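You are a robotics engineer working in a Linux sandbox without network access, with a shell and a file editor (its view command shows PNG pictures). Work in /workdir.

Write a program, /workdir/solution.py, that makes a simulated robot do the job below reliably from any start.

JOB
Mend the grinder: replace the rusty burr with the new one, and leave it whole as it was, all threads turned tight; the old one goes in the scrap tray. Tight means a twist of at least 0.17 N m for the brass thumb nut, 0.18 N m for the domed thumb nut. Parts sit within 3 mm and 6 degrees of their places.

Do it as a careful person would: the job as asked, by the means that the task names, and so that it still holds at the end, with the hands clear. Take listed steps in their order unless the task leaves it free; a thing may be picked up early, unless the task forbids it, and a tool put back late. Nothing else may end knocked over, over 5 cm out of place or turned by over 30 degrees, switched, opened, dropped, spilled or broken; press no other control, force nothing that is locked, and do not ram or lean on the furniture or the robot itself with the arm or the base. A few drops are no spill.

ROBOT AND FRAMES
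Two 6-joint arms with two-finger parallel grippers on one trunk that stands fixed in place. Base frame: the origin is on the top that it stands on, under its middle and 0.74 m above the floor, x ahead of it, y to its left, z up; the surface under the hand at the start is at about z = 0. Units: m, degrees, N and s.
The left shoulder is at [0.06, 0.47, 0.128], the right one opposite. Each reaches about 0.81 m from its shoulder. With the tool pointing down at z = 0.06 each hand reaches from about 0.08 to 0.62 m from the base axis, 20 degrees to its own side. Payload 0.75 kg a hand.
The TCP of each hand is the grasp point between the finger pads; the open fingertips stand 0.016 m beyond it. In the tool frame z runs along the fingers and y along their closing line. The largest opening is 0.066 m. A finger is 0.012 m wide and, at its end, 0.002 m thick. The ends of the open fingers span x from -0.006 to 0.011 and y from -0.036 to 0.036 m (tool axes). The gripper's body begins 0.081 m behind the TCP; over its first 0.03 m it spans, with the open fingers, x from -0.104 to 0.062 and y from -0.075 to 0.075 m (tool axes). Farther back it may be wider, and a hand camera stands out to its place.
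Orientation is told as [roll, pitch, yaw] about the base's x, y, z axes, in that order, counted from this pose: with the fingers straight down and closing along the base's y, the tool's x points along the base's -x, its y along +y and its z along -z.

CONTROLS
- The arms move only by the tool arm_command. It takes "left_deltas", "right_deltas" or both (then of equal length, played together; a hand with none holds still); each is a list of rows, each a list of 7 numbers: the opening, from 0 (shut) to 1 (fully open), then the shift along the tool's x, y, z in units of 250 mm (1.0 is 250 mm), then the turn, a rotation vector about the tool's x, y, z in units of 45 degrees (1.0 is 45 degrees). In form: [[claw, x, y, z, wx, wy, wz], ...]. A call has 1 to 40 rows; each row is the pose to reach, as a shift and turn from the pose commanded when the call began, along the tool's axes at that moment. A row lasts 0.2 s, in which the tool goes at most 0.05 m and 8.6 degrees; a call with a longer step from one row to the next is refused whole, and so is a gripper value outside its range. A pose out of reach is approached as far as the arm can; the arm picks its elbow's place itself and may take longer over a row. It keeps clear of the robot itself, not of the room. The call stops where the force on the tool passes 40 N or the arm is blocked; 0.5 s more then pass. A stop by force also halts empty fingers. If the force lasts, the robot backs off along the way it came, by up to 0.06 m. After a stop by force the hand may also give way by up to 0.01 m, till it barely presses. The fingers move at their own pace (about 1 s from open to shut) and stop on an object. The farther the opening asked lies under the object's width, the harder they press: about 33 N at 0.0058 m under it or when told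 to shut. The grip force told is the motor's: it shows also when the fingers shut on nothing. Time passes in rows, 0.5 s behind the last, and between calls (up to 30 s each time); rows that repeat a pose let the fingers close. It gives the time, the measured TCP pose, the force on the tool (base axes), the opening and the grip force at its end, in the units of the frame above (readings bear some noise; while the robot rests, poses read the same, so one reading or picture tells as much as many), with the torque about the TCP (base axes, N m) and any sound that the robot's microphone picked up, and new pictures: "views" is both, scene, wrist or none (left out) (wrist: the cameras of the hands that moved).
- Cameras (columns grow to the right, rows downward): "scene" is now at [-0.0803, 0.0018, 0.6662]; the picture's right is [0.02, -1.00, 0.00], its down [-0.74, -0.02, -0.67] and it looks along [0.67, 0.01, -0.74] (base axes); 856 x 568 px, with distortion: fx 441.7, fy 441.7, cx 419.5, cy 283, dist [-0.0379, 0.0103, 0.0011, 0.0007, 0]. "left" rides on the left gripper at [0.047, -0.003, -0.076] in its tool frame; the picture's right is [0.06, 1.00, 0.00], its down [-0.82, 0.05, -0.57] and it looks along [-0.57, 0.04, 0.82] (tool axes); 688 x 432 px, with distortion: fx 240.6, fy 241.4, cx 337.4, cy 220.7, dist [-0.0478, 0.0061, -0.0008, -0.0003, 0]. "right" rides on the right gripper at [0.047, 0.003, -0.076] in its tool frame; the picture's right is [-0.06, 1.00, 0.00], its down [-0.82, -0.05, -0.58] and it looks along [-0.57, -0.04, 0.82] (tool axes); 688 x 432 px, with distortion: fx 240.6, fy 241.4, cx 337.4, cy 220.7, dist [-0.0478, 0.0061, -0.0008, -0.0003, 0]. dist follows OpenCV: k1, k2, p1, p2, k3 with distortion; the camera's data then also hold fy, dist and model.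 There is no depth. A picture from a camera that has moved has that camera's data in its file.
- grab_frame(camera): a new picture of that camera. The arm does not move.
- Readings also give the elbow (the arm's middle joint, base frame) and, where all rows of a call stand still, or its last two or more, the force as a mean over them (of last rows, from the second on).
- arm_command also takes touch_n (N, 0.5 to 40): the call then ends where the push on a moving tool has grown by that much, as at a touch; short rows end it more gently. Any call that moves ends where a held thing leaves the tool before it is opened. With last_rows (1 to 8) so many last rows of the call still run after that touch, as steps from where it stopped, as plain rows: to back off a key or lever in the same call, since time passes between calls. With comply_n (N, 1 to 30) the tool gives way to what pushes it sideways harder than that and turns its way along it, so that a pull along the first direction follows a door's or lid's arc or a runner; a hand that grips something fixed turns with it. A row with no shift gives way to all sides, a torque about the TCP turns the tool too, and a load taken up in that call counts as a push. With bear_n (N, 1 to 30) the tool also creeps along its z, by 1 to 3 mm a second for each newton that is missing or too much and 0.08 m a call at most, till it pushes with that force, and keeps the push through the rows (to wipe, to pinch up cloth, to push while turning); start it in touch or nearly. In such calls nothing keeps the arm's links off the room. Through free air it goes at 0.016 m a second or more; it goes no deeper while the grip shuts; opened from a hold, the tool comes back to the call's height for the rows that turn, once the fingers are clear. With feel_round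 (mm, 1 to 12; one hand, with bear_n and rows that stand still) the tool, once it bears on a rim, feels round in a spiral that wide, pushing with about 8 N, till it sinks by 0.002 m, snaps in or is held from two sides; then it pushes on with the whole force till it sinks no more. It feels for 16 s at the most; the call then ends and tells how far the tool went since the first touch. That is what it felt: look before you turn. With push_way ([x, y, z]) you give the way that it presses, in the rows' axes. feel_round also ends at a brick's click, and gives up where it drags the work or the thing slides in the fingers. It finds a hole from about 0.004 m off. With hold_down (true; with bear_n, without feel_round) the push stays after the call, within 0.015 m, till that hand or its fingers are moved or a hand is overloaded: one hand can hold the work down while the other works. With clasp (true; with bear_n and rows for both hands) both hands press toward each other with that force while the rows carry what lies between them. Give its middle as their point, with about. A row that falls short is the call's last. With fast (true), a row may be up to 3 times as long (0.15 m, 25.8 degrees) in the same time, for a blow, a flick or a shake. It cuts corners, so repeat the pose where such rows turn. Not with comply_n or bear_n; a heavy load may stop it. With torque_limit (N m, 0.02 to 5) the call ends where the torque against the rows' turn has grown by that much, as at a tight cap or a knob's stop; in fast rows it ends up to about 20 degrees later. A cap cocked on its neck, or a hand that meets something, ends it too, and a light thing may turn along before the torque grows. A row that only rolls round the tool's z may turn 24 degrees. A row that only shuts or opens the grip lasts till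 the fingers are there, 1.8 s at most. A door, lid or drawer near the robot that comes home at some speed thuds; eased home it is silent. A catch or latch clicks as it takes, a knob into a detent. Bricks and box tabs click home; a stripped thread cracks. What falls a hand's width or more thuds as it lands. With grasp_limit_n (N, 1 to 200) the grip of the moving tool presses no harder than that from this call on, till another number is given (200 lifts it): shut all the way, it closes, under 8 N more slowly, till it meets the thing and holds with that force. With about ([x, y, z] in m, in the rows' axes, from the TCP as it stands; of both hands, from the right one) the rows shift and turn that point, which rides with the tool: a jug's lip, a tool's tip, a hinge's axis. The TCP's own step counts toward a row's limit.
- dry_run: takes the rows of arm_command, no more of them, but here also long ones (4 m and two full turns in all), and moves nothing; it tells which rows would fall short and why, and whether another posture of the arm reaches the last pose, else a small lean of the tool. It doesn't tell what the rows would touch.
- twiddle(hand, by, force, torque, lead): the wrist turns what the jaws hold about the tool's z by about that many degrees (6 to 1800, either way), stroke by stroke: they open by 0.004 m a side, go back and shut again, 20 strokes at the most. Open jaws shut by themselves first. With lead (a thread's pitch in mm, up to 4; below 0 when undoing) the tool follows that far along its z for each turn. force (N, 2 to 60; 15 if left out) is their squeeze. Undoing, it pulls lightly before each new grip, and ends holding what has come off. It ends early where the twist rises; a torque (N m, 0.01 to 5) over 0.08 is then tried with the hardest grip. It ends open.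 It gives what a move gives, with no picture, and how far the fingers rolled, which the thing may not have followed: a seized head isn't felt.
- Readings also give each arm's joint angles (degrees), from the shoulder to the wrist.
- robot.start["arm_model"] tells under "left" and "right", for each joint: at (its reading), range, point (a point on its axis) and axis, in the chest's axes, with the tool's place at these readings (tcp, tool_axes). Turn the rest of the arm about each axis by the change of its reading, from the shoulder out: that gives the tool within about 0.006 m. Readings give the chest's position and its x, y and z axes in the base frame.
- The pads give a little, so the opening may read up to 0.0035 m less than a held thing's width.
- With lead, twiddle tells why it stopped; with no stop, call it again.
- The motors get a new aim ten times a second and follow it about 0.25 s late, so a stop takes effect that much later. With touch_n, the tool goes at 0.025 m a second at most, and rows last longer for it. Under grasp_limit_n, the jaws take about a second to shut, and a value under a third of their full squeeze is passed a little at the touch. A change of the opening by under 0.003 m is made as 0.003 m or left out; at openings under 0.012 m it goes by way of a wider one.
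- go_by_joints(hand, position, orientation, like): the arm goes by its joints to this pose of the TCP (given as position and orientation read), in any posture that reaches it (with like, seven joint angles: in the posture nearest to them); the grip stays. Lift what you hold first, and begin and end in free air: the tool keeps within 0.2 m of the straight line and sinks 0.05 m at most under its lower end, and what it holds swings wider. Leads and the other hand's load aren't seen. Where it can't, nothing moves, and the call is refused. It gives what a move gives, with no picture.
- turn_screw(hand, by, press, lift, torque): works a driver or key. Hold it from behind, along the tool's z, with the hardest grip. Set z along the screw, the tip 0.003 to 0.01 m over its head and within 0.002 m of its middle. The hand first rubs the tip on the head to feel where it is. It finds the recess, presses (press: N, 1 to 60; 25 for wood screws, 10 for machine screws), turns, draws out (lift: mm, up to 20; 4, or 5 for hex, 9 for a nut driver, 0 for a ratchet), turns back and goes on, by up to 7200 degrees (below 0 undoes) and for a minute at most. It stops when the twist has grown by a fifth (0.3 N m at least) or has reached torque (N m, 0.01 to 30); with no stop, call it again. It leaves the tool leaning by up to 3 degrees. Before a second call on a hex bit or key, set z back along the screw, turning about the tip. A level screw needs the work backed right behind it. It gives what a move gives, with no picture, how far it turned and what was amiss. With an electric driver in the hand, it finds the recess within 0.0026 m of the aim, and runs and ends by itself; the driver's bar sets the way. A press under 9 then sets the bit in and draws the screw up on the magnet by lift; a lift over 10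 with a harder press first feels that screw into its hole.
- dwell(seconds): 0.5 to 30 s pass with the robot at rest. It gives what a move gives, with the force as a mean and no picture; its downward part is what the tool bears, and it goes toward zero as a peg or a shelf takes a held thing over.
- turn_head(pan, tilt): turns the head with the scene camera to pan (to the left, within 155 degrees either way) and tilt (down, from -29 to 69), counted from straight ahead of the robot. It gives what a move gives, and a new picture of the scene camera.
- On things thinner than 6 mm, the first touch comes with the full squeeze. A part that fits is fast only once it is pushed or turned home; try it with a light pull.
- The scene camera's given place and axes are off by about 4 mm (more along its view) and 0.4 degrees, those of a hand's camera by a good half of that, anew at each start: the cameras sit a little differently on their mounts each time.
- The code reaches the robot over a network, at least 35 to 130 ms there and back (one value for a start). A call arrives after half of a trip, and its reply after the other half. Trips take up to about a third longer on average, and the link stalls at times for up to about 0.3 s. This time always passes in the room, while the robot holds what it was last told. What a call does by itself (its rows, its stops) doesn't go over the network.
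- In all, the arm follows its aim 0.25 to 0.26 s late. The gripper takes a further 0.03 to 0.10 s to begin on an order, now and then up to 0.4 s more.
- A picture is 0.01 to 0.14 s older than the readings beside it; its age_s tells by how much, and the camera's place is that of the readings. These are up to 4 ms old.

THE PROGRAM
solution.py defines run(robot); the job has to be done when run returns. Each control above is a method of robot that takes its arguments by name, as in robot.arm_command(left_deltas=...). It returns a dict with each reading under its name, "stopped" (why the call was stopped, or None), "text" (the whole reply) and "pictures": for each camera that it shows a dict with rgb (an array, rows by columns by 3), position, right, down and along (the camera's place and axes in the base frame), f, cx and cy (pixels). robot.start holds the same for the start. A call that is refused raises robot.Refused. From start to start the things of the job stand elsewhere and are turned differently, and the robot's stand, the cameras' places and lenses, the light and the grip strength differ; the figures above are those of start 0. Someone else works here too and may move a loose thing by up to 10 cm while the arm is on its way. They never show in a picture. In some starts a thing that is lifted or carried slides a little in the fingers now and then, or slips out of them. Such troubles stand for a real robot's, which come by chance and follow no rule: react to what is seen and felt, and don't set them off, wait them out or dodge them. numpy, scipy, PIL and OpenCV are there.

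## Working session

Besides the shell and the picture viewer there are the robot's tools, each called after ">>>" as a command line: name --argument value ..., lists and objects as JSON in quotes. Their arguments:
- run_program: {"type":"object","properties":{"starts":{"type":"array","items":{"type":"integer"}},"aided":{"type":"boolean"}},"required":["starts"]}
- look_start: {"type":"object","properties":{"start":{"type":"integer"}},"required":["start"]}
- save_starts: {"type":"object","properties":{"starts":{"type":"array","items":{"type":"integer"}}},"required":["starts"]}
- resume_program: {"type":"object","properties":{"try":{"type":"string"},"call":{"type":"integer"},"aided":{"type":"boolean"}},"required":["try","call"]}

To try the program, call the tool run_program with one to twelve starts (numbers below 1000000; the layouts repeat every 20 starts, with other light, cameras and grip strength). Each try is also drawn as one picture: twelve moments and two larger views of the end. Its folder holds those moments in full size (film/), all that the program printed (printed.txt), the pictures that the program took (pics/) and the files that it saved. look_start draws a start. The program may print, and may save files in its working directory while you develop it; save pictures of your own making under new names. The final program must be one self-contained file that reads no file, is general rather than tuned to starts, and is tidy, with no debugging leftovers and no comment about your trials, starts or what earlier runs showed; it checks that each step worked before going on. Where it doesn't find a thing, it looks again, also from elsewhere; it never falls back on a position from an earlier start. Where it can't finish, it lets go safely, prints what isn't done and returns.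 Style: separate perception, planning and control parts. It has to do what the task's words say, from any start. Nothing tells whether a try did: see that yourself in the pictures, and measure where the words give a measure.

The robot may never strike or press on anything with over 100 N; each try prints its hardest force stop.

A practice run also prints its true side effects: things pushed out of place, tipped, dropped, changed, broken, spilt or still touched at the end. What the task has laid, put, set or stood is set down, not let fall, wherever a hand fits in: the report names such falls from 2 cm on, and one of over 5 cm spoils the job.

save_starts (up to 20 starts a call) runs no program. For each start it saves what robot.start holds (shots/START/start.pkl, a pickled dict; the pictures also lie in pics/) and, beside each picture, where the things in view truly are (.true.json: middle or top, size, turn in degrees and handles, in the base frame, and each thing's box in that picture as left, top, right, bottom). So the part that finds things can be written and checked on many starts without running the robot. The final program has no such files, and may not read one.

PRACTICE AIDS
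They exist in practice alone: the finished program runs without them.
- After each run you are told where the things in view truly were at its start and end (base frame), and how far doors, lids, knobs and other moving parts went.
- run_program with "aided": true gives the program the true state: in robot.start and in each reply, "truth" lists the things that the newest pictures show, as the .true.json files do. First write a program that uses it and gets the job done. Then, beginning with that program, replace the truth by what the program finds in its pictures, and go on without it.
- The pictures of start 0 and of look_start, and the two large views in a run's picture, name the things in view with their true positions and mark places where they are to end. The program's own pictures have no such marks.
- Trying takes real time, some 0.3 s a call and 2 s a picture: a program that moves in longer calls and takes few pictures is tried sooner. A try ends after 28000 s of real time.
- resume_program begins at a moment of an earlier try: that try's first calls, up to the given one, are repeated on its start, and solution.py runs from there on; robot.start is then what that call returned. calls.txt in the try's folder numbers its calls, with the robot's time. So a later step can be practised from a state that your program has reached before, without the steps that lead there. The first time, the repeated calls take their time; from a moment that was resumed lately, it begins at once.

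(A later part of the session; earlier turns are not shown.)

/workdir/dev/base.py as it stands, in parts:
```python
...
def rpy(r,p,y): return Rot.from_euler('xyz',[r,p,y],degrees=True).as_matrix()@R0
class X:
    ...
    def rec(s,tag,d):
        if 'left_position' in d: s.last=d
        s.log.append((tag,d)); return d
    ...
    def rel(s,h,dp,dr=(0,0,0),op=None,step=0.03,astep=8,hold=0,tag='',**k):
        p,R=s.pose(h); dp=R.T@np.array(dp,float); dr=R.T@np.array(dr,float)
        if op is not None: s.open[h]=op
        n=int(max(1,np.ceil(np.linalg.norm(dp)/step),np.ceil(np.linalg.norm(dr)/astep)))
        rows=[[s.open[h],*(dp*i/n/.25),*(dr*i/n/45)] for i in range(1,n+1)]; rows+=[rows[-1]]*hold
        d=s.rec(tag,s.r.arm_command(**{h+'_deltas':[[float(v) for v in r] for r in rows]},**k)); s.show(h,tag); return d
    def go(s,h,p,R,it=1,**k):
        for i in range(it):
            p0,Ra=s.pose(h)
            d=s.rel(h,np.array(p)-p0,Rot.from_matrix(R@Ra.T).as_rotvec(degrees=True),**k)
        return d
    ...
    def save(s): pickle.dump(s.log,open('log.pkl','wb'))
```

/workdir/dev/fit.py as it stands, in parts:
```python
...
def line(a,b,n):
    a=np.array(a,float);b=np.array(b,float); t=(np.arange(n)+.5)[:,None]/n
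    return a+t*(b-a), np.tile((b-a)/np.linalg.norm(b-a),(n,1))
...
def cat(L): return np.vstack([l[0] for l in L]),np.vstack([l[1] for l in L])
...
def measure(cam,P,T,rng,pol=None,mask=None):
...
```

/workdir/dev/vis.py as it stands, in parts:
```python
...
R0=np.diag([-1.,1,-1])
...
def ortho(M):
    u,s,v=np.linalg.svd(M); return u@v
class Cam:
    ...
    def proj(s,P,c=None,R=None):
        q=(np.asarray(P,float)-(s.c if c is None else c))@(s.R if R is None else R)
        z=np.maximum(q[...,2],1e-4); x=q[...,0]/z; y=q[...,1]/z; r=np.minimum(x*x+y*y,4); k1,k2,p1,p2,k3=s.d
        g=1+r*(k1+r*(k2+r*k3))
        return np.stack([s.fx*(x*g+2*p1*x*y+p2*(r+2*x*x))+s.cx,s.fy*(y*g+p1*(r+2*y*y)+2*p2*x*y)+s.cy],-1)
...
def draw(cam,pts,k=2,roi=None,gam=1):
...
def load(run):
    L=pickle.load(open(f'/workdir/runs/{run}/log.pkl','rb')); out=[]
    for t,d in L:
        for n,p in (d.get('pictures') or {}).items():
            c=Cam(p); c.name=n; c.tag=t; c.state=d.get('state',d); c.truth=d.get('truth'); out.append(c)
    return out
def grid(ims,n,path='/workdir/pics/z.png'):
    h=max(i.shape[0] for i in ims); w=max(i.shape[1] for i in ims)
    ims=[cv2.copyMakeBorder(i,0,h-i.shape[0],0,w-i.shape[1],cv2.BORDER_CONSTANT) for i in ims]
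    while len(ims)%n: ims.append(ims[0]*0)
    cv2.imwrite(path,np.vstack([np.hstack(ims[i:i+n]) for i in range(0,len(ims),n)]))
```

View /workdir/pics/z.png

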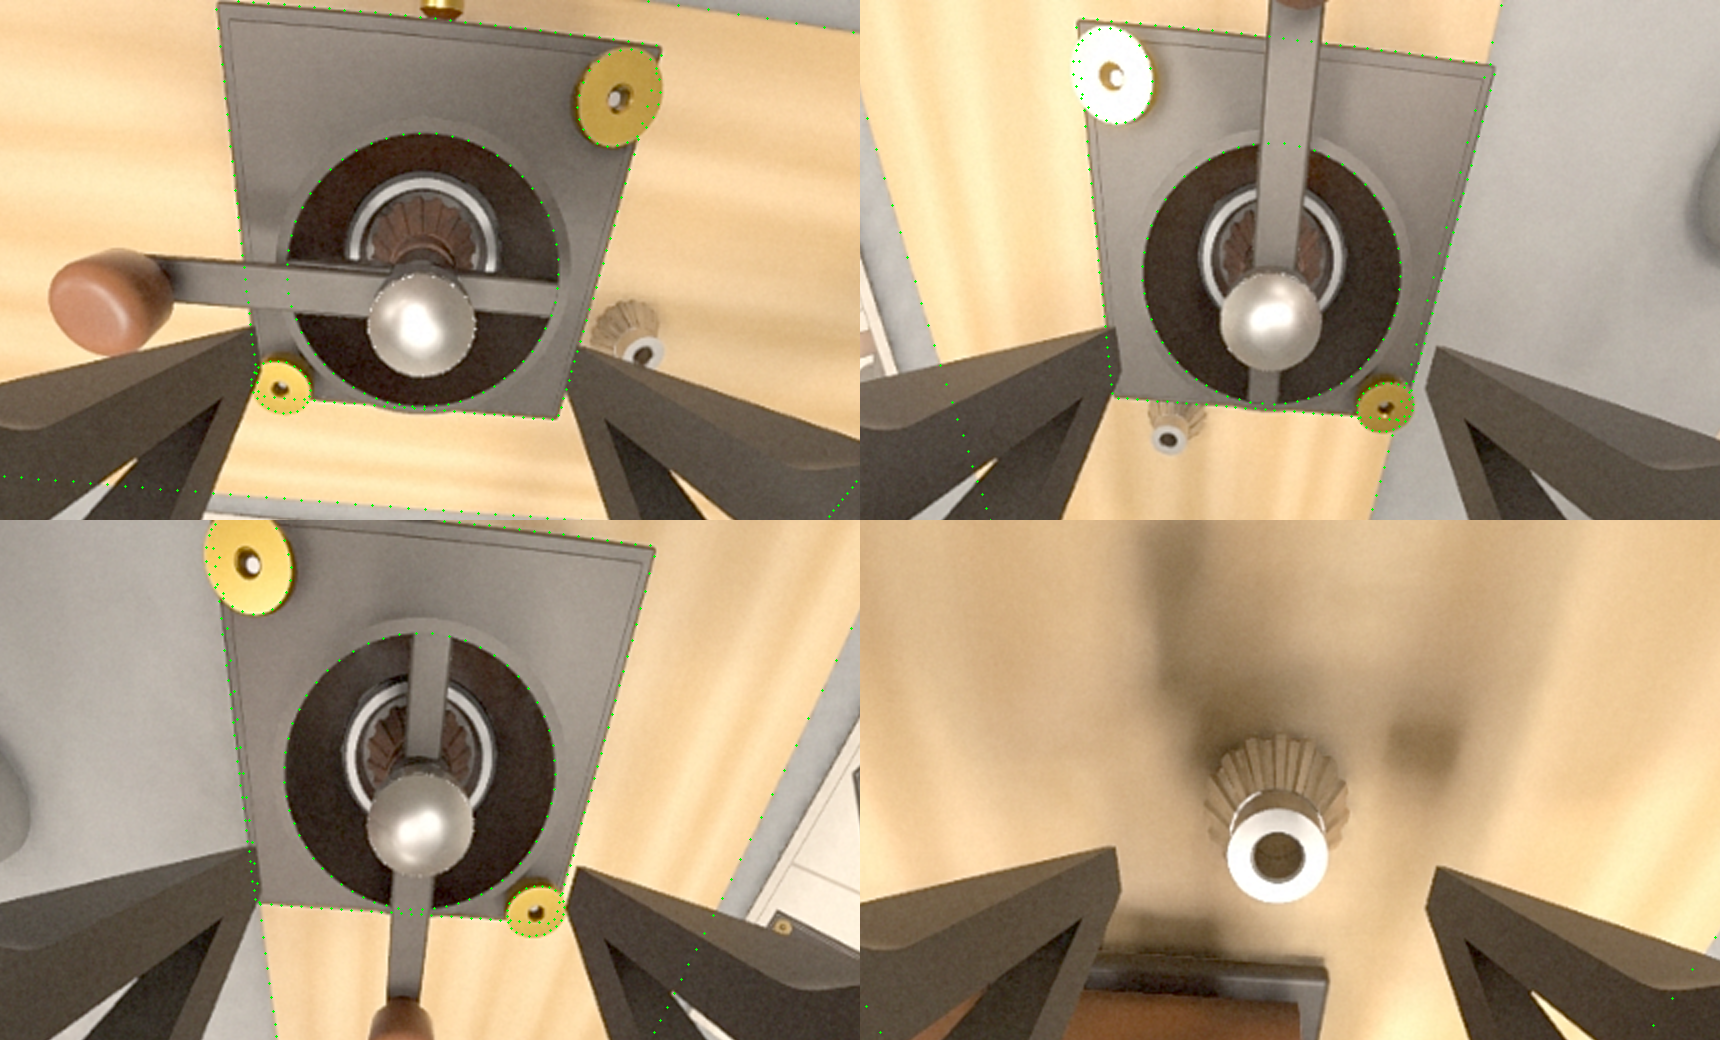

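```bash
cd /workdir/dev; cat > e2.py <<'E'
def run(robot):
    x=X(robot); x.show=lambda *a,**k:None
    h='left'
    def sh(tag):
        d=x.last; print(tag,d['t'],((np.array(d[h+'_position'])-p0)*1e3).round(1),d[h+'_orientation'],d[h+'_wrist_force'])
    try:
        p0=np.array([0.295,0.06,0.25])
        x.go('right',[0.3,-0.4,0.31],rpy(0,0,0))
        x.go(h,p0,rpy(0,0,0)); sh('go')
        for i in range(4): x.rec('',robot.dwell(seconds=1)); sh('dwell')
        for ax in (2,0):
            c=np.zeros(3)
            for s in [1]*6+[-1]*10+[1]*4:
                v=np.zeros(3); v[ax]=s*1e-3; c+=v; x.rel(h,v); sh('cmd %s'%(c*1e3).round(1))
        for i in range(2): x.rec('',robot.dwell(seconds=1)); sh('dwell')
        for v in ([0,0,-.02],[0,0,.02],[.02,0,0],[-.02,0,0],[0,.02,0],[0,-.02,0]):
            x.rel(h,v); sh('big %s'%v)
            x.rel(h,[0,0,0],hold=3); sh('  hold')
            x.rec('',robot.dwell(seconds=2)); sh('  dwell')
    finally: x.save()
E
cat base.py e2.py > ../solution.py
```

```text
(no output)
```

>>> run_program --starts '[4]'

```text
start 4: the program ran to its end; ended at 72 s after 66 calls; force stops 0; side effects: none; picture: runs/003_start4/film.png
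truly, at the start (base frame, m): grounds drawer middle [0.271, 0.06, 0.045], turned -90.0 degrees; burr middle [0.352, 0.191, 0.03], turned -55.0 degrees; iron hopper middle [0.295, 0.06, 0.124], turned -90.0 degrees; crank middle [0.295, 0.017, 0.169], turned -90.0 degrees; brass thumb nut middle [0.238, 0.117, 0.109], turned -90.0 degrees; brass thumb nut middle [0.352, 0.003, 0.109], turned -90.0 degrees; domed thumb nut middle [0.295, 0.06, 0.173], turned -90.0 degrees; rusty burr middle [0.295, 0.06, 0.115], turned -90.0 degrees; scrap top [0.28, -0.365, 0.004], turned -90.0 degrees; coffee grinder middle [0.295, 0.06, 0.092], turned -90.0 degrees; grinder parts board middle [0.355, 0.06, 0.006], turned -90.0 degrees; scrap tray middle [0.28, -0.365, 0.011], turned -90.0 degrees; grinder leaflet middle [0.644, 0.061, 0.133], turned -92.0 degrees
truly, at the end (base frame, m): grounds drawer middle [0.271, 0.06, 0.045], turned -90.0 degrees; burr middle [0.352, 0.191, 0.03], turned -55.0 degrees; iron hopper middle [0.295, 0.06, 0.124], turned -90.0 degrees; crank middle [0.295, 0.017, 0.169], turned -90.0 degrees; brass thumb nut middle [0.238, 0.117, 0.109], turned -90.0 degrees; brass thumb nut middle [0.352, 0.003, 0.109], turned -90.0 degrees; domed thumb nut middle [0.295, 0.06, 0.173], turned -90.0 degrees; rusty burr middle [0.295, 0.06, 0.115], turned -90.0 degrees; scrap top [0.28, -0.365, 0.004], turned -90.0 degrees; coffee grinder middle [0.295, 0.06, 0.092], turned -90.0 degrees; grinder parts board middle [0.355, 0.06, 0.006], turned -90.0 degrees; scrap tray middle [0.28, -0.365, 0.011], turned -90.0 degrees; grinder leaflet middle [0.644, 0.061, 0.133], turned -92.0 degrees
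cmd [5. 0. 0.] 29.3 [3.7 0.1 1. ] [0.0, -0.1, -0.2] [-4.3, 6.7, -5.6]
cmd [6. 0. 0.] 30.1 [ 3.9 -0.1  0.5] [0.1, -0.1, -0.2] [-4.6, 6.4, -3.2]
cmd [5. 0. 0.] 30.8 [ 3.9 -0.1  0.5] [0.1, -0.1, -0.2] [-4.8, 7.4, -3.8]
cmd [4. 0. 0.] 31.6 [ 3.9 -0.1  0.5] [0.1, -0.1, -0.2] [-4.2, 3.4, -3.4]
cmd [3. 0. 0.] 32.4 [ 3.9 -0.1  0.5] [0.1, -0.1, -0.2] [1.6, -3.6, 0.9]
cmd [2. 0. 0.] 33.2 [ 3.6  0.2 -2.2] [0.3, 0.1, -0.2] [1.9, -3.3, 1.6]
cmd [1. 0. 0.] 34.0 [ 2.1 -0.6 -2.4] [0.3, 0.1, -0.3] [3.5, -5.1, 3.5]
cmd [0. 0. 0.] 34.8 [ 2.  -0.5 -3.2] [0.4, 0.2, -0.3] [2.6, -6.3, 2.1]
cmd [-1.  0.  0.] 35.5 [ 1.2 -0.7 -4.7] [0.6, 0.3, -0.2] [3.8, -7.5, 3.0]
cmd [-2.  0.  0.] 36.3 [ 0.6 -0.9 -5.1] [0.7, 0.3, -0.2] [4.9, -7.6, 3.7]
cmd [-3.  0.  0.] 37.0 [-0.2 -1.4 -5.3] [0.7, 0.3, -0.2] [3.6, -5.2, 1.7]
cmd [-4.  0.  0.] 37.8 [-1.9 -2.  -5.4] [0.7, 0.3, -0.2] [4.2, -7.9, 3.3]
cmd [-3.  0.  0.] 38.6 [-2.  -1.9 -5.7] [0.8, 0.4, -0.2] [2.7, -5.7, 2.1]
cmd [-2.  0.  0.] 39.3 [-1.9 -1.9 -5.7] [0.8, 0.4, -0.2] [2.7, -3.8, 1.3]
cmd [-1.  0.  0.] 40.2 [-1.5 -1.6 -5.7] [0.8, 0.4, -0.2] [1.4, -1.3, -1.6]
cmd [0. 0. 0.] 41.0 [-1.  -1.2 -5.9] [0.8, 0.4, -0.2] [-1.6, 2.8, -3.4]
dwell 42.6 [-1.  -1.2 -5.9] [0.8, 0.4, -0.2] [-1.7, 2.0, -3.6]
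dwell 44.1 [-1.  -1.2 -5.9] [0.8, 0.4, -0.2] [-1.4, 2.7, -2.5]
big [0, 0, -0.02] 44.9 [  0.1  -2.3 -26.9] [1.0, 0.5, -0.2] [4.4, -8.1, 3.7]
  hold 46.2 [  0.1  -2.1 -26.8] [1.0, 0.5, -0.2] [4.4, -8.5, 3.3]
  dwell 48.8 [  0.1  -2.1 -26.8] [1.0, 0.5, -0.2] [4.3, -8.9, 2.6]
big [0, 0, 0.02] 49.6 [-1.1  0.2 -3. ] [0.5, 0.2, -0.2] [-2.0, 4.3, -3.0]
  hold 51.0 [-1.   0.3 -1.8] [0.4, 0.1, -0.2] [-2.2, 3.8, -4.6]
  dwell 53.5 [-1.   0.3 -1.8] [0.4, 0.1, -0.2] [-2.7, 5.7, -3.7]
big [0.02, 0, 0] 54.3 [20.   1.1  1.6] [0.0, -0.1, 0.0] [-4.7, 7.6, -4.0]
  hold 55.6 [20.   1.   1.7] [0.0, -0.1, 0.0] [-4.6, 7.9, -5.4]
  dwell 58.2 [20.   1.   1.7] [0.0, -0.1, 0.0] [-4.0, 7.3, -4.2]
big [-0.02, 0, 0] 59.0 [ 2.9 -2.7 -6.7] [0.9, 0.4, -0.2] [4.0, -8.6, 3.7]
  hold 60.3 [ 2.7 -2.5 -6.8] [0.9, 0.4, -0.1] [5.1, -9.3, 3.9]
  dwell 62.9 [ 2.7 -2.5 -6.8] [0.9, 0.4, -0.1] [5.1, -8.6, 4.4]
big [0, 0.02, 0] 63.7 [ 2.  17.7 -5.7] [0.8, 0.4, 0.3] [3.5, -7.4, 3.7]
  hold 65.0 [ 1.3 17.9 -6.6] [0.9, 0.4, 0.2] [5.0, -7.6, 3.5]
  dwell 67.6 [ 1.3 17.9 -6.6] [0.9, 0.4, 0.2] [4.6, -6.8, 4.0]
big [0, -0.02, 0] 68.4 [0.2 2.1 0.7] [0.1, -0.1, 0.0] [-4.9, 5.9, -4.2]
  hold 69.7 [0.1 1.9 1.4] [0.0, -0.1, 0.1] [-3.7, 6.8, -3.6]
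  dwell 72.3 [0.1 1.9 1.4] [0.0, -0.1, 0.1] [-3.1, 6.8, -3.6]
```

```bash
cd /workdir/runs; cat $(ls -d * | tail -1)/printed.txt | head -48
```

```text
go 3.8 [0.  2.5 0.6] [0.4, 0.1, -0.2] [-3.5, 7.1, -3.8]
dwell 5.3 [0.2 2.2 0.6] [0.3, 0.1, -0.2] [-3.7, 5.8, -2.6]
dwell 6.9 [0.2 2.2 0.6] [0.3, 0.1, -0.2] [-4.6, 6.4, -3.9]
dwell 8.5 [0.2 2.2 0.6] [0.3, 0.1, -0.2] [-4.2, 6.2, -3.3]
dwell 10.0 [0.2 2.2 0.6] [0.3, 0.1, -0.2] [-4.1, 6.8, -3.9]
cmd [0. 0. 1.] 10.8 [1.8 0.4 1.3] [0.0, -0.1, -0.2] [-4.0, 7.4, -4.5]
cmd [0. 0. 2.] 11.6 [1.6 0.5 1.3] [0.1, 0.0, -0.2] [-3.6, 5.5, -4.4]
cmd [0. 0. 3.] 12.3 [1.1 0.8 3.2] [0.1, 0.0, -0.2] [-3.0, 7.2, -3.8]
cmd [0. 0. 4.] 13.1 [0.9 1.3 5.1] [0.1, 0.0, -0.2] [-4.0, 7.1, -3.9]
cmd [0. 0. 5.] 13.9 [0.6 1.1 5.9] [0.1, -0.1, -0.2] [-4.0, 7.0, -4.3]
cmd [0. 0. 6.] 14.6 [1.  1.  6.5] [0.1, -0.1, -0.2] [-4.2, 7.4, -3.9]
cmd [0. 0. 5.] 15.4 [1.  1.  6.5] [0.1, -0.1, -0.2] [-4.3, 7.1, -4.4]
cmd [0. 0. 4.] 16.2 [1.  0.9 6.5] [0.0, -0.1, -0.2] [-0.2, 0.4, 0.4]
cmd [0. 0. 3.] 16.9 [1.2 0.3 5.6] [-0.1, -0.1, -0.2] [3.0, -3.3, 3.3]
cmd [0. 0. 2.] 17.7 [ 1.4 -0.1  3.1] [0.0, -0.1, -0.2] [2.4, -3.3, 2.9]
cmd [0. 0. 1.] 18.5 [ 1.5 -0.3  2.6] [0.0, -0.1, -0.2] [2.1, -3.9, 3.2]
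cmd [0. 0. 0.] 19.2 [ 1.1 -0.7 -0.7] [0.1, 0.0, -0.2] [2.1, -4.7, 3.4]
cmd [ 0.  0. -1.] 20.0 [ 1.1 -0.4 -4.2] [0.4, 0.2, -0.2] [2.8, -4.9, 3.6]
cmd [ 0.  0. -2.] 20.8 [ 1.2 -0.6 -4.8] [0.4, 0.2, -0.2] [3.9, -5.7, 3.5]
cmd [ 0.  0. -3.] 21.5 [ 1.3 -0.8 -5.1] [0.4, 0.1, -0.2] [3.3, -6.3, 3.0]
cmd [ 0.  0. -4.] 22.3 [ 1.4 -0.9 -6.9] [0.5, 0.2, -0.2] [2.9, -5.9, 3.6]
cmd [ 0.  0. -3.] 23.1 [ 1.4 -0.9 -7. ] [0.5, 0.2, -0.2] [2.4, -4.2, 1.7]
cmd [ 0.  0. -2.] 23.8 [ 1.3 -0.7 -7. ] [0.5, 0.2, -0.2] [0.0, -0.4, -0.2]
cmd [ 0.  0. -1.] 24.6 [ 1.1  0.1 -6.6] [0.7, 0.3, -0.2] [-2.1, 3.4, -3.1]
cmd [0. 0. 0.] 25.4 [ 0.9  0.2 -5.7] [0.7, 0.3, -0.2] [-2.7, 3.4, -2.3]
cmd [1. 0. 0.] 26.1 [ 1.1 -0.1 -3.7] [0.5, 0.2, -0.2] [-3.6, 4.7, -3.2]
cmd [2. 0. 0.] 26.9 [ 1.   0.  -3.3] [0.5, 0.2, -0.2] [-1.8, 5.2, -3.9]
cmd [3. 0. 0.] 27.6 [ 1.4 -0.6 -1.3] [0.2, 0.0, -0.2] [-3.4, 6.1, -3.9]
cmd [4. 0. 0.] 28.5 [ 2.1 -0.3 -0.7] [0.2, 0.0, -0.2] [-3.8, 6.9, -3.7]
cmd [5. 0. 0.] 29.3 [3.7 0.1 1. ] [0.0, -0.1, -0.2] [-4.3, 6.7, -5.6]
cmd [6. 0. 0.] 30.1 [ 3.9 -0.1  0.5] [0.1, -0.1, -0.2] [-4.6, 6.4, -3.2]
cmd [5. 0. 0.] 30.8 [ 3.9 -0.1  0.5] [0.1, -0.1, -0.2] [-4.8, 7.4, -3.8]
cmd [4. 0. 0.] 31.6 [ 3.9 -0.1  0.5] [0.1, -0.1, -0.2] [-4.2, 3.4, -3.4]
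cmd [3. 0. 0.] 32.4 [ 3.9 -0.1  0.5] [0.1, -0.1, -0.2] [1.6, -3.6, 0.9]
cmd [2. 0. 0.] 33.2 [ 3.6  0.2 -2.2] [0.3, 0.1, -0.2] [1.9, -3.3, 1.6]
cmd [1. 0. 0.] 34.0 [ 2.1 -0.6 -2.4] [0.3, 0.1, -0.3] [3.5, -5.1, 3.5]
cmd [0. 0. 0.] 34.8 [ 2.  -0.5 -3.2] [0.4, 0.2, -0.3] [2.6, -6.3, 2.1]
cmd [-1.  0.  0.] 35.5 [ 1.2 -0.7 -4.7] [0.6, 0.3, -0.2] [3.8, -7.5, 3.0]
cmd [-2.  0.  0.] 36.3 [ 0.6 -0.9 -5.1] [0.7, 0.3, -0.2] [4.9, -7.6, 3.7]
cmd [-3.  0.  0.] 37.0 [-0.2 -1.4 -5.3] [0.7, 0.3, -0.2] [3.6, -5.2, 1.7]
cmd [-4.  0.  0.] 37.8 [-1.9 -2.  -5.4] [0.7, 0.3, -0.2] [4.2, -7.9, 3.3]
cmd [-3.  0.  0.] 38.6 [-2.  -1.9 -5.7] [0.8, 0.4, -0.2] [2.7, -5.7, 2.1]
cmd [-2.  0.  0.] 39.3 [-1.9 -1.9 -5.7] [0.8, 0.4, -0.2] [2.7, -3.8, 1.3]
cmd [-1.  0.  0.] 40.2 [-1.5 -1.6 -5.7] [0.8, 0.4, -0.2] [1.4, -1.3, -1.6]
cmd [0. 0. 0.] 41.0 [-1.  -1.2 -5.9] [0.8, 0.4, -0.2] [-1.6, 2.8, -3.4]
dwell 42.6 [-1.  -1.2 -5.9] [0.8, 0.4, -0.2] [-1.7, 2.0, -3.6]
dwell 44.1 [-1.  -1.2 -5.9] [0.8, 0.4, -0.2] [-1.4, 2.7, -2.5]
big [0, 0, -0.02] 44.9 [  0.1  -2.3 -26.9] [1.0, 0.5, -0.2] [4.4, -8.1, 3.7]
```

```bash
cd /workdir/dev; cat > kin.py <<'E'
from vis import *
class Kin:
    def __init__(s,start,h):
        m=start['arm_model'][h]; s.idx=[i for i in range(7) if np.linalg.norm(m['axis'][i])>.5]
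        C=np.array(start['chest axes']).T; o=np.array(start['chest position'])
        s.at=np.array(m['at'])[s.idx]; s.pt=np.array(m['point'])[s.idx]@C.T+o; s.ax=np.array(m['axis'])[s.idx]@C.T; s.ax/=np.linalg.norm(s.ax,axis=1)[:,None]
        s.tcp=C@m['tcp']+o; s.R=ortho(C@np.array(m['tool_axes']).T)
    def fk(s,q):
        R=np.eye(3); t=np.zeros(3); pts=[];axs=[]
        for i in range(6):
            pts.append(R@s.pt[i]+t); axs.append(R@s.ax[i])
            Q=Rot.from_rotvec(s.ax[i]*np.radians(q[i]-s.at[i])).as_matrix(); t=t+R@(s.pt[i]-Q@s.pt[i]); R=R@Q
        p=R@s.tcp+t; axs=np.array(axs)
        return p,R@s.R,np.vstack([np.cross(axs,p-np.array(pts)).T,axs.T])
    def ik(s,p,R,q):
        q=np.array(q,float)
        for i in range(8):
            a,B,J=s.fk(q); q+=np.degrees(np.linalg.solve(J,np.r_[p-a,Rot.from_matrix(R@B.T).as_rotvec()]))
        return q
E
python3 - <<'E'
from kin import *
np.set_printoptions(suppress=True,linewidth=200)
st=pickle.load(open('/workdir/shots/4/start.pkl','rb')); K=Kin(st,'left')
L=[d for t,d in pickle.load(open('/workdir/runs/003_start4/log.pkl','rb'))][1:]
cm=[np.zeros(3)]*5; 
for ax in (2,0):
    c=np.zeros(3)
    for s in [1]*6+[-1]*10+[1]*4: c=c.copy(); c[ax]+=s*1e-3; cm.append(c)
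cm+=[np.zeros(3)]*2
c=np.zeros(3)
for v in ([0,0,-.02],[0,0,.02],[.02,0,0],[-.02,0,0],[0,.02,0],[0,-.02,0]): c=c+v; cm+=[c]*3
p0=np.array([.295,.06,.25]); q0=None
for d,c in zip(L,cm):
    qr=np.array(d['left_joint angles'])[K.idx]; q=K.ik(np.array(d['left_position']),rpy(*d['left_orientation']),qr); qc=K.ik(p0+c,R0,qr); J=K.fk(q)[2]
    if q0 is None: q0=qc
    tau=-J.T@np.r_[d['left_wrist_force'],d['left_ft_torque']]
    print((c*1e3).round(0),(qc-q0).round(2)[[0,1,2,4]],(q-q0).round(2)[[0,1,2,4]],'err',(qc-q).round(2)[[0,1,2,4]],'tau',tau.round(1)[[0,1,2,4]])
E
```

```text
[0. 0. 0.] [0. 0. 0. 0.] [-0.1  -0.18  0.18  0.4 ] err [ 0.1   0.18 -0.18 -0.4 ] tau [ 0.2 -0.9 -2.2 -1.7]
[0. 0. 0.] [-0.  0. -0.  0.] [-0.13 -0.17  0.15  0.32] err [ 0.13  0.17 -0.15 -0.32] tau [-0.1 -0.5 -1.7 -1.5]
[0. 0. 0.] [-0.  0. -0.  0.] [-0.13 -0.17  0.15  0.32] err [ 0.13  0.17 -0.15 -0.32] tau [-0.4 -1.  -2.2 -1.7]
[0. 0. 0.] [-0.  0. -0.  0.] [-0.13 -0.17  0.15  0.32] err [ 0.13  0.17 -0.15 -0.32] tau [-0.2 -0.8 -2.  -1.6]
[0. 0. 0.] [-0.  0. -0.  0.] [-0.13 -0.17  0.15  0.32] err [ 0.13  0.17 -0.15 -0.32] tau [-0.1 -1.  -2.2 -1.7]
[0. 0. 1.] [-0.    0.08 -0.32  0.25] [-0.18  0.21 -0.6   0.34] err [ 0.18 -0.13  0.28 -0.09] tau [ 0.1 -1.  -2.2 -1.5]
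[0. 0. 2.] [-0.    0.16 -0.65  0.49] [-0.18  0.3  -0.74  0.53] err [ 0.18 -0.14  0.09 -0.04] tau [-0.2 -1.1 -1.9 -1.2]
[0. 0. 3.] [-0.    0.24 -0.98  0.74] [-0.14  0.3  -1.13  0.91] err [ 0.14 -0.06  0.14 -0.17] tau [ 0.5 -0.7 -1.9 -1.4]
[0. 0. 4.] [-0.    0.32 -1.32  1.  ] [-0.15  0.3  -1.5   1.29] err [ 0.15  0.02  0.19 -0.29] tau [ 0.1 -0.7 -2.  -1.5]
[0. 0. 5.] [-0.    0.41 -1.65  1.25] [-0.07  0.33 -1.7   1.41] err [ 0.07  0.08  0.05 -0.16] tau [ 0.  -0.9 -2.1 -1.5]
[0. 0. 6.] [-0.    0.49 -2.    1.5 ] [-0.11  0.46 -2.05  1.62] err [ 0.11  0.03  0.05 -0.12] tau [ 0.  -0.6 -1.9 -1.5]
[0. 0. 5.] [-0.    0.41 -1.65  1.25] [-0.11  0.46 -2.05  1.62] err [ 0.11 -0.06  0.39 -0.37] tau [-0.1 -0.9 -2.1 -1.5]
[0. 0. 4.] [-0.    0.32 -1.32  1.  ] [-0.12  0.4  -1.94  1.49] err [ 0.12 -0.08  0.63 -0.5 ] tau [ 0.1  0.1 -0.1 -0.2]
[0. 0. 3.] [-0.    0.24 -0.98  0.74] [-0.13  0.42 -1.79  1.24] err [ 0.13 -0.18  0.81 -0.49] tau [0.4 0.8 1.3 0.7]
[0. 0. 2.] [-0.    0.16 -0.65  0.49] [-0.1   0.43 -1.31  0.83] err [ 0.1  -0.27  0.66 -0.34] tau [0.2 0.7 1.2 0.7]
[0. 0. 1.] [-0.    0.08 -0.32  0.25] [-0.1   0.45 -1.25  0.75] err [ 0.1  -0.37  0.93 -0.5 ] tau [-0.1  0.8  1.3  0.8]
[0. 0. 0.] [-0.  0. -0.  0.] [-0.05  0.37 -0.47  0.18] err [ 0.05 -0.37  0.47 -0.18] tau [-0.3  0.8  1.5  0.9]
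[ 0.  0. -1.] [ 0.   -0.08  0.32 -0.25] [-0.08  0.4   0.18 -0.13] err [ 0.08 -0.47  0.14 -0.11] tau [-0.   0.9  1.6  1. ]
[ 0.  0. -2.] [ 0.   -0.15  0.64 -0.49] [-0.08  0.42  0.27 -0.24] err [ 0.08 -0.57  0.37 -0.25] tau [0.2 0.7 1.7 1.2]
[ 0.  0. -3.] [ 0.   -0.22  0.95 -0.73] [-0.04  0.41  0.34 -0.35] err [ 0.04 -0.63  0.61 -0.38] tau [-0.2  0.5  1.7  1.3]
[ 0.  0. -4.] [ 0.   -0.29  1.26 -0.97] [-0.06  0.46  0.61 -0.54] err [ 0.06 -0.75  0.65 -0.43] tau [-0.2  0.8  1.8  1.2]
[ 0.  0. -3.] [ 0.   -0.22  0.95 -0.73] [-0.06  0.45  0.64 -0.56] err [ 0.06 -0.67  0.31 -0.17] tau [-0.   0.2  1.1  1. ]
[ 0.  0. -2.] [ 0.   -0.15  0.64 -0.49] [-0.06  0.39  0.75 -0.6 ] err [ 0.06 -0.54 -0.11  0.12] tau [-0.1  0.   0.1  0.2]
[ 0.  0. -1.] [ 0.   -0.08  0.32 -0.25] [-0.08  0.41  0.64 -0.29] err [ 0.08 -0.49 -0.31  0.04] tau [-0.1 -0.9 -1.3 -0.7]
[0. 0. 0.] [ 0.  0. -0.  0.] [-0.07  0.42  0.44 -0.11] err [ 0.07 -0.42 -0.44  0.11] tau [-0.3 -0.5 -1.1 -0.7]
[1. 0. 0.] [-0.1   0.15 -0.24  0.09] [-0.08  0.45  0.    0.08] err [-0.03 -0.3  -0.24  0.01] tau [-0.3 -0.7 -1.5 -1. ]
[2. 0. 0.] [-0.21  0.29 -0.48  0.18] [-0.07  0.44 -0.06  0.16] err [-0.14 -0.14 -0.42  0.03] tau [ 0.5 -1.1 -1.7 -1. ]
[3. 0. 0.] [-0.31  0.44 -0.72  0.28] [-0.07  0.43 -0.45  0.19] err [-0.25  0.01 -0.27  0.09] tau [ 0.1 -0.9 -1.8 -1.3]
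[4. 0. 0.] [-0.42  0.59 -0.96  0.37] [-0.16  0.5  -0.69  0.35] err [-0.26  0.08 -0.27  0.02] tau [ 0.  -0.7 -1.9 -1.5]
[5. 0. 0.] [-0.52  0.74 -1.21  0.47] [-0.36  0.55 -1.09  0.49] err [-0.17  0.19 -0.12 -0.02] tau [-0.1 -1.6 -2.5 -1.5]
[6. 0. 0.] [-0.63  0.89 -1.46  0.57] [-0.34  0.68 -1.2   0.56] err [-0.28  0.21 -0.25  0.  ] tau [-0.3 -0.5 -1.8 -1.5]
[5. 0. 0.] [-0.52  0.74 -1.21  0.47] [-0.34  0.68 -1.2   0.56] err [-0.18  0.06 -0.   -0.09] tau [-0.2 -0.6 -2.1 -1.7]
[4. 0. 0.] [-0.42  0.59 -0.96  0.37] [-0.34  0.68 -1.2   0.56] err [-0.07 -0.09  0.24 -0.19] tau [-0.9 -0.8 -1.4 -0.9]
[3. 0. 0.] [-0.31  0.44 -0.72  0.28] [-0.34  0.68 -1.2   0.56] err [ 0.03 -0.24  0.49 -0.29] tau [-0.2 -0.2  0.6  0.7]
[2. 0. 0.] [-0.21  0.29 -0.48  0.18] [-0.36  0.62 -0.58  0.27] err [ 0.15 -0.33  0.11 -0.09] tau [-0.   0.2  0.8  0.7]
[1. 0. 0.] [-0.1   0.15 -0.24  0.09] [-0.16  0.59 -0.49  0.21] err [ 0.05 -0.44  0.25 -0.12] tau [0.2 0.8 1.7 1.1]
[0. 0. 0.] [0. 0. 0. 0.] [-0.17  0.63 -0.39  0.21] err [ 0.17 -0.63  0.39 -0.21] tau [-0.4  0.   1.3  1.2]
[-1.  0.  0.] [ 0.11 -0.14  0.23 -0.09] [-0.07  0.68 -0.17  0.17] err [ 0.17 -0.82  0.41 -0.26] tau [-0.2  0.3  1.8  1.5]
[-2.  0.  0.] [ 0.21 -0.29  0.47 -0.18] [ 0.03  0.7  -0.13  0.19] err [ 0.18 -0.98  0.6  -0.37] tau [0.2 0.6 2.1 1.7]
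[-3.  0.  0.] [ 0.32 -0.43  0.7  -0.27] [ 0.14  0.69 -0.08  0.15] err [ 0.17 -1.12  0.78 -0.42] tau [0.2 0.1 1.3 1.2]
[-4.  0.  0.] [ 0.42 -0.57  0.93 -0.36] [0.36 0.59 0.1  0.06] err [ 0.07 -1.16  0.83 -0.42] tau [-0.1  0.4  2.   1.7]
[-3.  0.  0.] [ 0.32 -0.43  0.7  -0.27] [0.35 0.67 0.04 0.19] err [-0.03 -1.1   0.66 -0.46] tau [-0.2  0.2  1.3  1.1]
[-2.  0.  0.] [ 0.21 -0.29  0.47 -0.18] [0.33 0.68 0.01 0.2 ] err [-0.12 -0.97  0.46 -0.38] tau [0.2 0.  0.9 0.9]
[-1.  0.  0.] [ 0.11 -0.14  0.23 -0.09] [0.28 0.67 0.04 0.19] err [-0.17 -0.81  0.19 -0.28] tau [ 0.3 -1.  -0.2  0.4]
[0. 0. 0.] [ 0.  0. -0.  0.] [0.2  0.62 0.15 0.12] err [-0.2  -0.62 -0.15 -0.12] tau [ 0.  -1.1 -1.2 -0.5]
[0. 0. 0.] [ 0.  0. -0.  0.] [0.2  0.62 0.15 0.12] err [-0.2  -0.62 -0.15 -0.12] tau [-0.2 -1.2 -1.2 -0.3]
[0. 0. 0.] [ 0.  0. -0.  0.] [0.2  0.62 0.15 0.12] err [-0.2  -0.62 -0.15 -0.12] tau [ 0.  -0.7 -1.  -0.5]
[  0.   0. -20.] [ 0.   -1.22  5.88 -4.66] [ 0.16  0.04  5.2  -4.12] err [-0.16 -1.26  0.68 -0.54] tau [-0.1  0.8  2.3  1.7]
[  0.   0. -20.] [ 0.   -1.22  5.88 -4.66] [ 0.14 -0.    5.25 -4.13] err [-0.14 -1.21  0.63 -0.53] tau [-0.2  0.5  2.3  1.8]
[  0.   0. -20.] [ 0.   -1.22  5.88 -4.66] [ 0.14 -0.    5.25 -4.13] err [-0.14 -1.21  0.63 -0.53] tau [-0.3  0.1  2.1  1.8]
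[0. 0. 0.] [ 0.  0. -0.  0.] [0.14 0.1  0.42 0.01] err [-0.14 -0.1  -0.42 -0.01] tau [ 0.2 -0.7 -1.3 -0.8]
[0. 0. 0.] [-0. -0.  0.  0.] [0.13 0.04 0.28 0.07] err [-0.13 -0.04 -0.28 -0.07] tau [-0.  -1.5 -1.7 -0.7]
[0. 0. 0.] [-0. -0.  0.  0.] [0.13 0.04 0.28 0.07] err [-0.13 -0.04 -0.28 -0.07] tau [ 0.2 -0.9 -1.7 -1.1]
[20.  0.  0.] [-2.06  3.15 -5.22  2.07] [-2.09  2.95 -5.19  2.2 ] err [ 0.03  0.21 -0.03 -0.13] tau [ 0.  -0.7 -2.  -1.7]
[20.  0.  0.] [-2.06  3.15 -5.22  2.07] [-2.09  2.98 -5.28  2.24] err [ 0.03  0.17  0.06 -0.17] tau [ 0.1 -1.3 -2.4 -1.7]
[20.  0.  0.] [-2.06  3.15 -5.22  2.07] [-2.09  2.98 -5.28  2.24] err [ 0.03  0.17  0.06 -0.17] tau [ 0.2 -0.9 -2.  -1.5]
[0. 0. 0.] [-0.  0.  0. -0.] [-0.1   1.61 -1.31  0.68] err [ 0.1  -1.61  1.31 -0.68] tau [-0.4  0.6  2.1  1.8]
[0. 0. 0.] [ 0.  0. -0.  0.] [-0.09  1.52 -1.14  0.6 ] err [ 0.09 -1.52  1.14 -0.6 ] tau [-0.1  0.5  2.3  2. ]
[0. 0. 0.] [ 0.  0. -0.  0.] [-0.09  1.52 -1.14  0.6 ] err [ 0.09 -1.52  1.14 -0.6 ] tau [0.1 0.8 2.4 1.8]
[ 0. 20.  0.] [-1.25 -4.67  7.43 -2.76] [-1.29 -3.41  6.57 -2.28] err [ 0.04 -1.26  0.85 -0.48] tau [-0.4  0.7  2.1  1.5]
[ 0. 20.  0.] [-1.25 -4.67  7.43 -2.76] [-1.2  -3.52  6.92 -2.43] err [-0.05 -1.15  0.51 -0.33] tau [0.2 0.4 2.2 1.7]
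[ 0. 20.  0.] [-1.25 -4.67  7.43 -2.76] [-1.2  -3.52  6.92 -2.43] err [-0.05 -1.15  0.51 -0.33] tau [0.2 0.8 2.2 1.5]
[0. 0. 0.] [ 0.  0. -0.  0.] [-0.09 -0.41  0.52 -0.08] err [ 0.09  0.41 -0.52  0.08] tau [-0.6 -0.9 -2.  -1.4]
[0. 0. 0.] [ 0.  0. -0.  0.] [-0.09 -0.41  0.38 -0.03] err [ 0.09  0.41 -0.38  0.03] tau [ 0.1 -0.6 -1.9 -1.4]
[0. 0. 0.] [ 0.  0. -0.  0.] [-0.09 -0.41  0.38 -0.03] err [ 0.09  0.41 -0.38  0.03] tau [ 0.3 -0.6 -1.8 -1.3]
```

```bash
cd /workdir/dev; python3 - <<'E'
from fit import *
C=load('002_start4')
def tool(c,P):
    s=c.state; return np.array(s['left_position'])+np.array(P)@rpy(*s['left_orientation']).T
ims=[]
for i in (14,18):
    c=C[i]; w=c.state['left_grip_width']/2
    pts=[[x,s*w,z] for s in(1,-1) for x in(-.006,0,.006) for z in(.016,0,-.016)]
    ims.append(draw(c,[tool(c,pts)],4,(200,140,470,300),.5))
grid(ims,1)
E
```

```text
(no output)
```

View /workdir/pics/z.png

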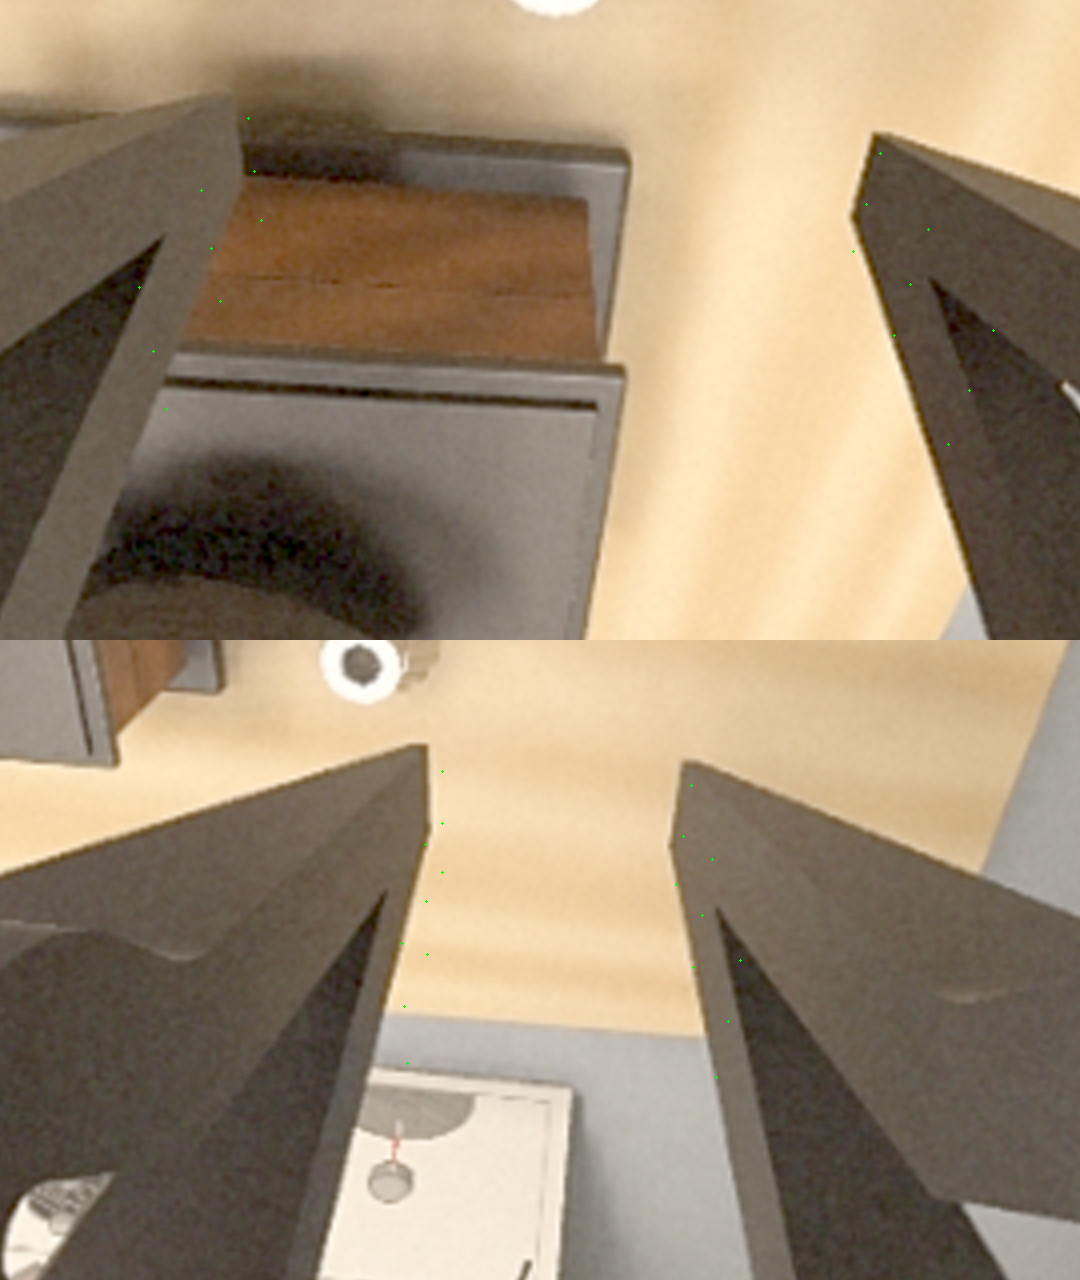

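```bash
cd /workdir/dev; cat > ba2.py <<'E'
from fit import *
from scipy.sparse import lil_matrix
np.set_printoptions(suppress=True,linewidth=200)
V=[]; groups=[]; nom={}
def intool(c,st,h):
    R=rpy(*st[h+'_orientation']); c.c=(c.c-st[h+'_position'])@R; c.R=R.T@c.R; c.w=st[h+'_grip_width']; c.h=h; return c
for s in range(20):
    st=pickle.load(open(f'/workdir/shots/{s}/start.pkl','rb'))
    for h in('left','right'):
        c=intool(Cam(st['pictures'][h]),st,h); c.g=(s,h); V.append(c)
for h in('left','right'):
    nom[h]=(np.mean([c.c for c in V if c.h==h],0),ortho(np.mean([c.R for c in V if c.h==h],0))); print(h,nom[h][0],np.std([c.c for c in V if c.h==h],0),nom[h][1].round(4).tolist())
for c in load('002_start4')[1:20]:
    c=intool(c,c.state,'left'); c.g=(4,'left'); V.append(c)
G=sorted(set(c.g for c in V)); X=np.zeros((len(G),6))
par=np.array([.008,-.002,.016,-.005,.022,.012,0,0.001])  # xa xb zt xb2 x3 t3 y0 y3
def model(p,w):
    xa,xb,zt,xb2,x3,t3,y0,y3=p; L=[]
    for s in(1,-1):
        y=s*(w/2+y0); A=np.array([xa,y,zt]);B=np.array([xb,y,zt]); A2=A+[0,s*y3,0]; 
        E=np.array([x3,y+s*t3,-.014]); D=np.array([xb2,y,-.024])
        sg=[(B+.04*(D-B),D,24),(A+.15*(B-A),B+.15*(A-B),8),(E,A2+.05*(E-A2),24)]
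        for a,b,n in sg: L.append(line(a,b,n) if s>0 else (line(a,b,n)[0],-line(a,b,n)[1]))
    return cat(L)
def setp(c,y): c.c=nom[c.h][0]+y[:3]*1e-3; c.R=Rot.from_rotvec(np.radians(y[3:])).as_matrix()@nom[c.h][1]
# first guess of the outer edge from picture points
c=V[8]; setp(c,np.zeros(6))
def r0(p):
    A=np.array([p[0],-.033,.016]);B=np.array([p[1],-.033,.016]); E=np.array([p[3],-.033-p[4],-.014]); D=np.array([p[2],-.033,-.024])
    def dl(P,a,b): a=np.array(a,float);b=np.array(b,float); t=(b-a)/np.linalg.norm(b-a); q=c.proj(P)-a; return q[0]*t[1]-q[1]*t[0]
    return [c.proj(A)[1]-165,c.proj(B)[1]-185,dl(D,(262,185),(190,352)),dl(E,(260,165),(122,200)),(p[4]-.012)*100]
o=least_squares(r0,[.008,-.002,-.005,.022,.012]).x; print(o); par[[0,1,3,4,5]]=o
for it,rng in enumerate((10,8,5,3,2,2)):
    obs=[]
    for c in V:
        setp(c,X[G.index(c.g)]); P,T=model(par,c.w); obs.append(measure(c,P,T,rng,np.full(len(P),1)))
    def res(x):
        p=par+x[:8]*1e-3; Y=x[8:].reshape(-1,6); r=[]; M={}
        for c,(q,n,ok) in zip(V,obs):
            if c.w not in M: M[c.w]=model(p,c.w)[0]
            setp(c,Y[G.index(c.g)]); r.append(((c.proj(M[c.w][ok])-q[ok])*n[ok]).sum(1))
        return np.concatenate(r+[(Y/[1.5,1.5,1.5,.15,.15,.15]).ravel()*.15,x[:8]*.02,[(p[2]-.016)*300]])
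    S=lil_matrix((len(res(np.r_[np.zeros(8),X.ravel()])),8+X.size)); S[:,:8]=1; k=0
    for c,(q,n,ok) in zip(V,obs): j=8+6*G.index(c.g); S[k:k+ok.sum(),j:j+6]=1; k+=ok.sum()
    for j in range(X.size): S[k+j,8+j]=1
    from scipy.optimize._numdiff import approx_derivative
    o=least_squares(res,np.r_[np.zeros(8),X.ravel()],jac=lambda x:approx_derivative(res,x,sparsity=S,method='2-point').toarray(),loss='cauchy',f_scale=max(.4,rng/4),max_nfev=10)
    par=par+o.x[:8]*1e-3; X=o.x[8:].reshape(-1,6); print(rng,np.median(abs(o.fun)),(par*1e3).round(2))
print(X.mean(0).round(2),X.std(0).round(2),X[G.index((4,'left'))].round(2)); print(abs(X).max(0))
for c in V: setp(c,X[G.index(c.g)])
grid([draw(V[i],[model(par,V[i].w)[0]],2,(80,140,600,380),.5) for i in (0,3,8,-1)],2)
E
python3 ba2.py
```

```text
left [ 0.04732975 -0.00405199 -0.07694681] [0.00016644 0.00012776 0.00015336] [[0.0597, -0.8165, -0.5742], [0.9982, 0.0489, 0.0343], [0.0001, -0.5753, 0.818]]
right [ 0.0463926   0.00156373 -0.07570497] [0.00018312 0.00014234 0.00012262] [[-0.06, -0.8164, -0.5743], [0.9982, -0.049, -0.0346], [0.0001, -0.5754, 0.8179]]
[ 0.00789071 -0.00116768 -0.00450465  0.01414138  0.012     ]
10 0.2323453774635016 [ 7.95 -2.32 16.95 -8.61 14.68 12.27  0.71  0.89]
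8 0.08623713971664726 [  7.3   -3.3   18.26 -10.39  14.47  11.79   1.18   0.39]
5 0.08245591258520275 [  7.38  -3.25  17.81 -10.29  14.37  11.8    1.16   0.23]
3 0.07897251941370892 [ 7.56 -2.87 17.12 -9.8  14.37 12.12  0.89  0.69]
2 0.07638698184659193 [ 7.77 -2.39 16.46 -9.21 14.44 12.49  0.56  1.33]
2 0.07671222586362746 [ 7.82 -2.23 16.27 -9.03 14.47 12.63  0.46  1.61]
[-0.02  1.01  0.18 -0.05 -0.02 -0.21] [1.62 1.67 2.71 0.29 0.17 0.58] [-0.49  1.65 -1.09  0.24  0.13 -0.05]
[3.53130947 4.23126606 7.48312144 0.64677635 0.41103517 2.9195783 ]
```

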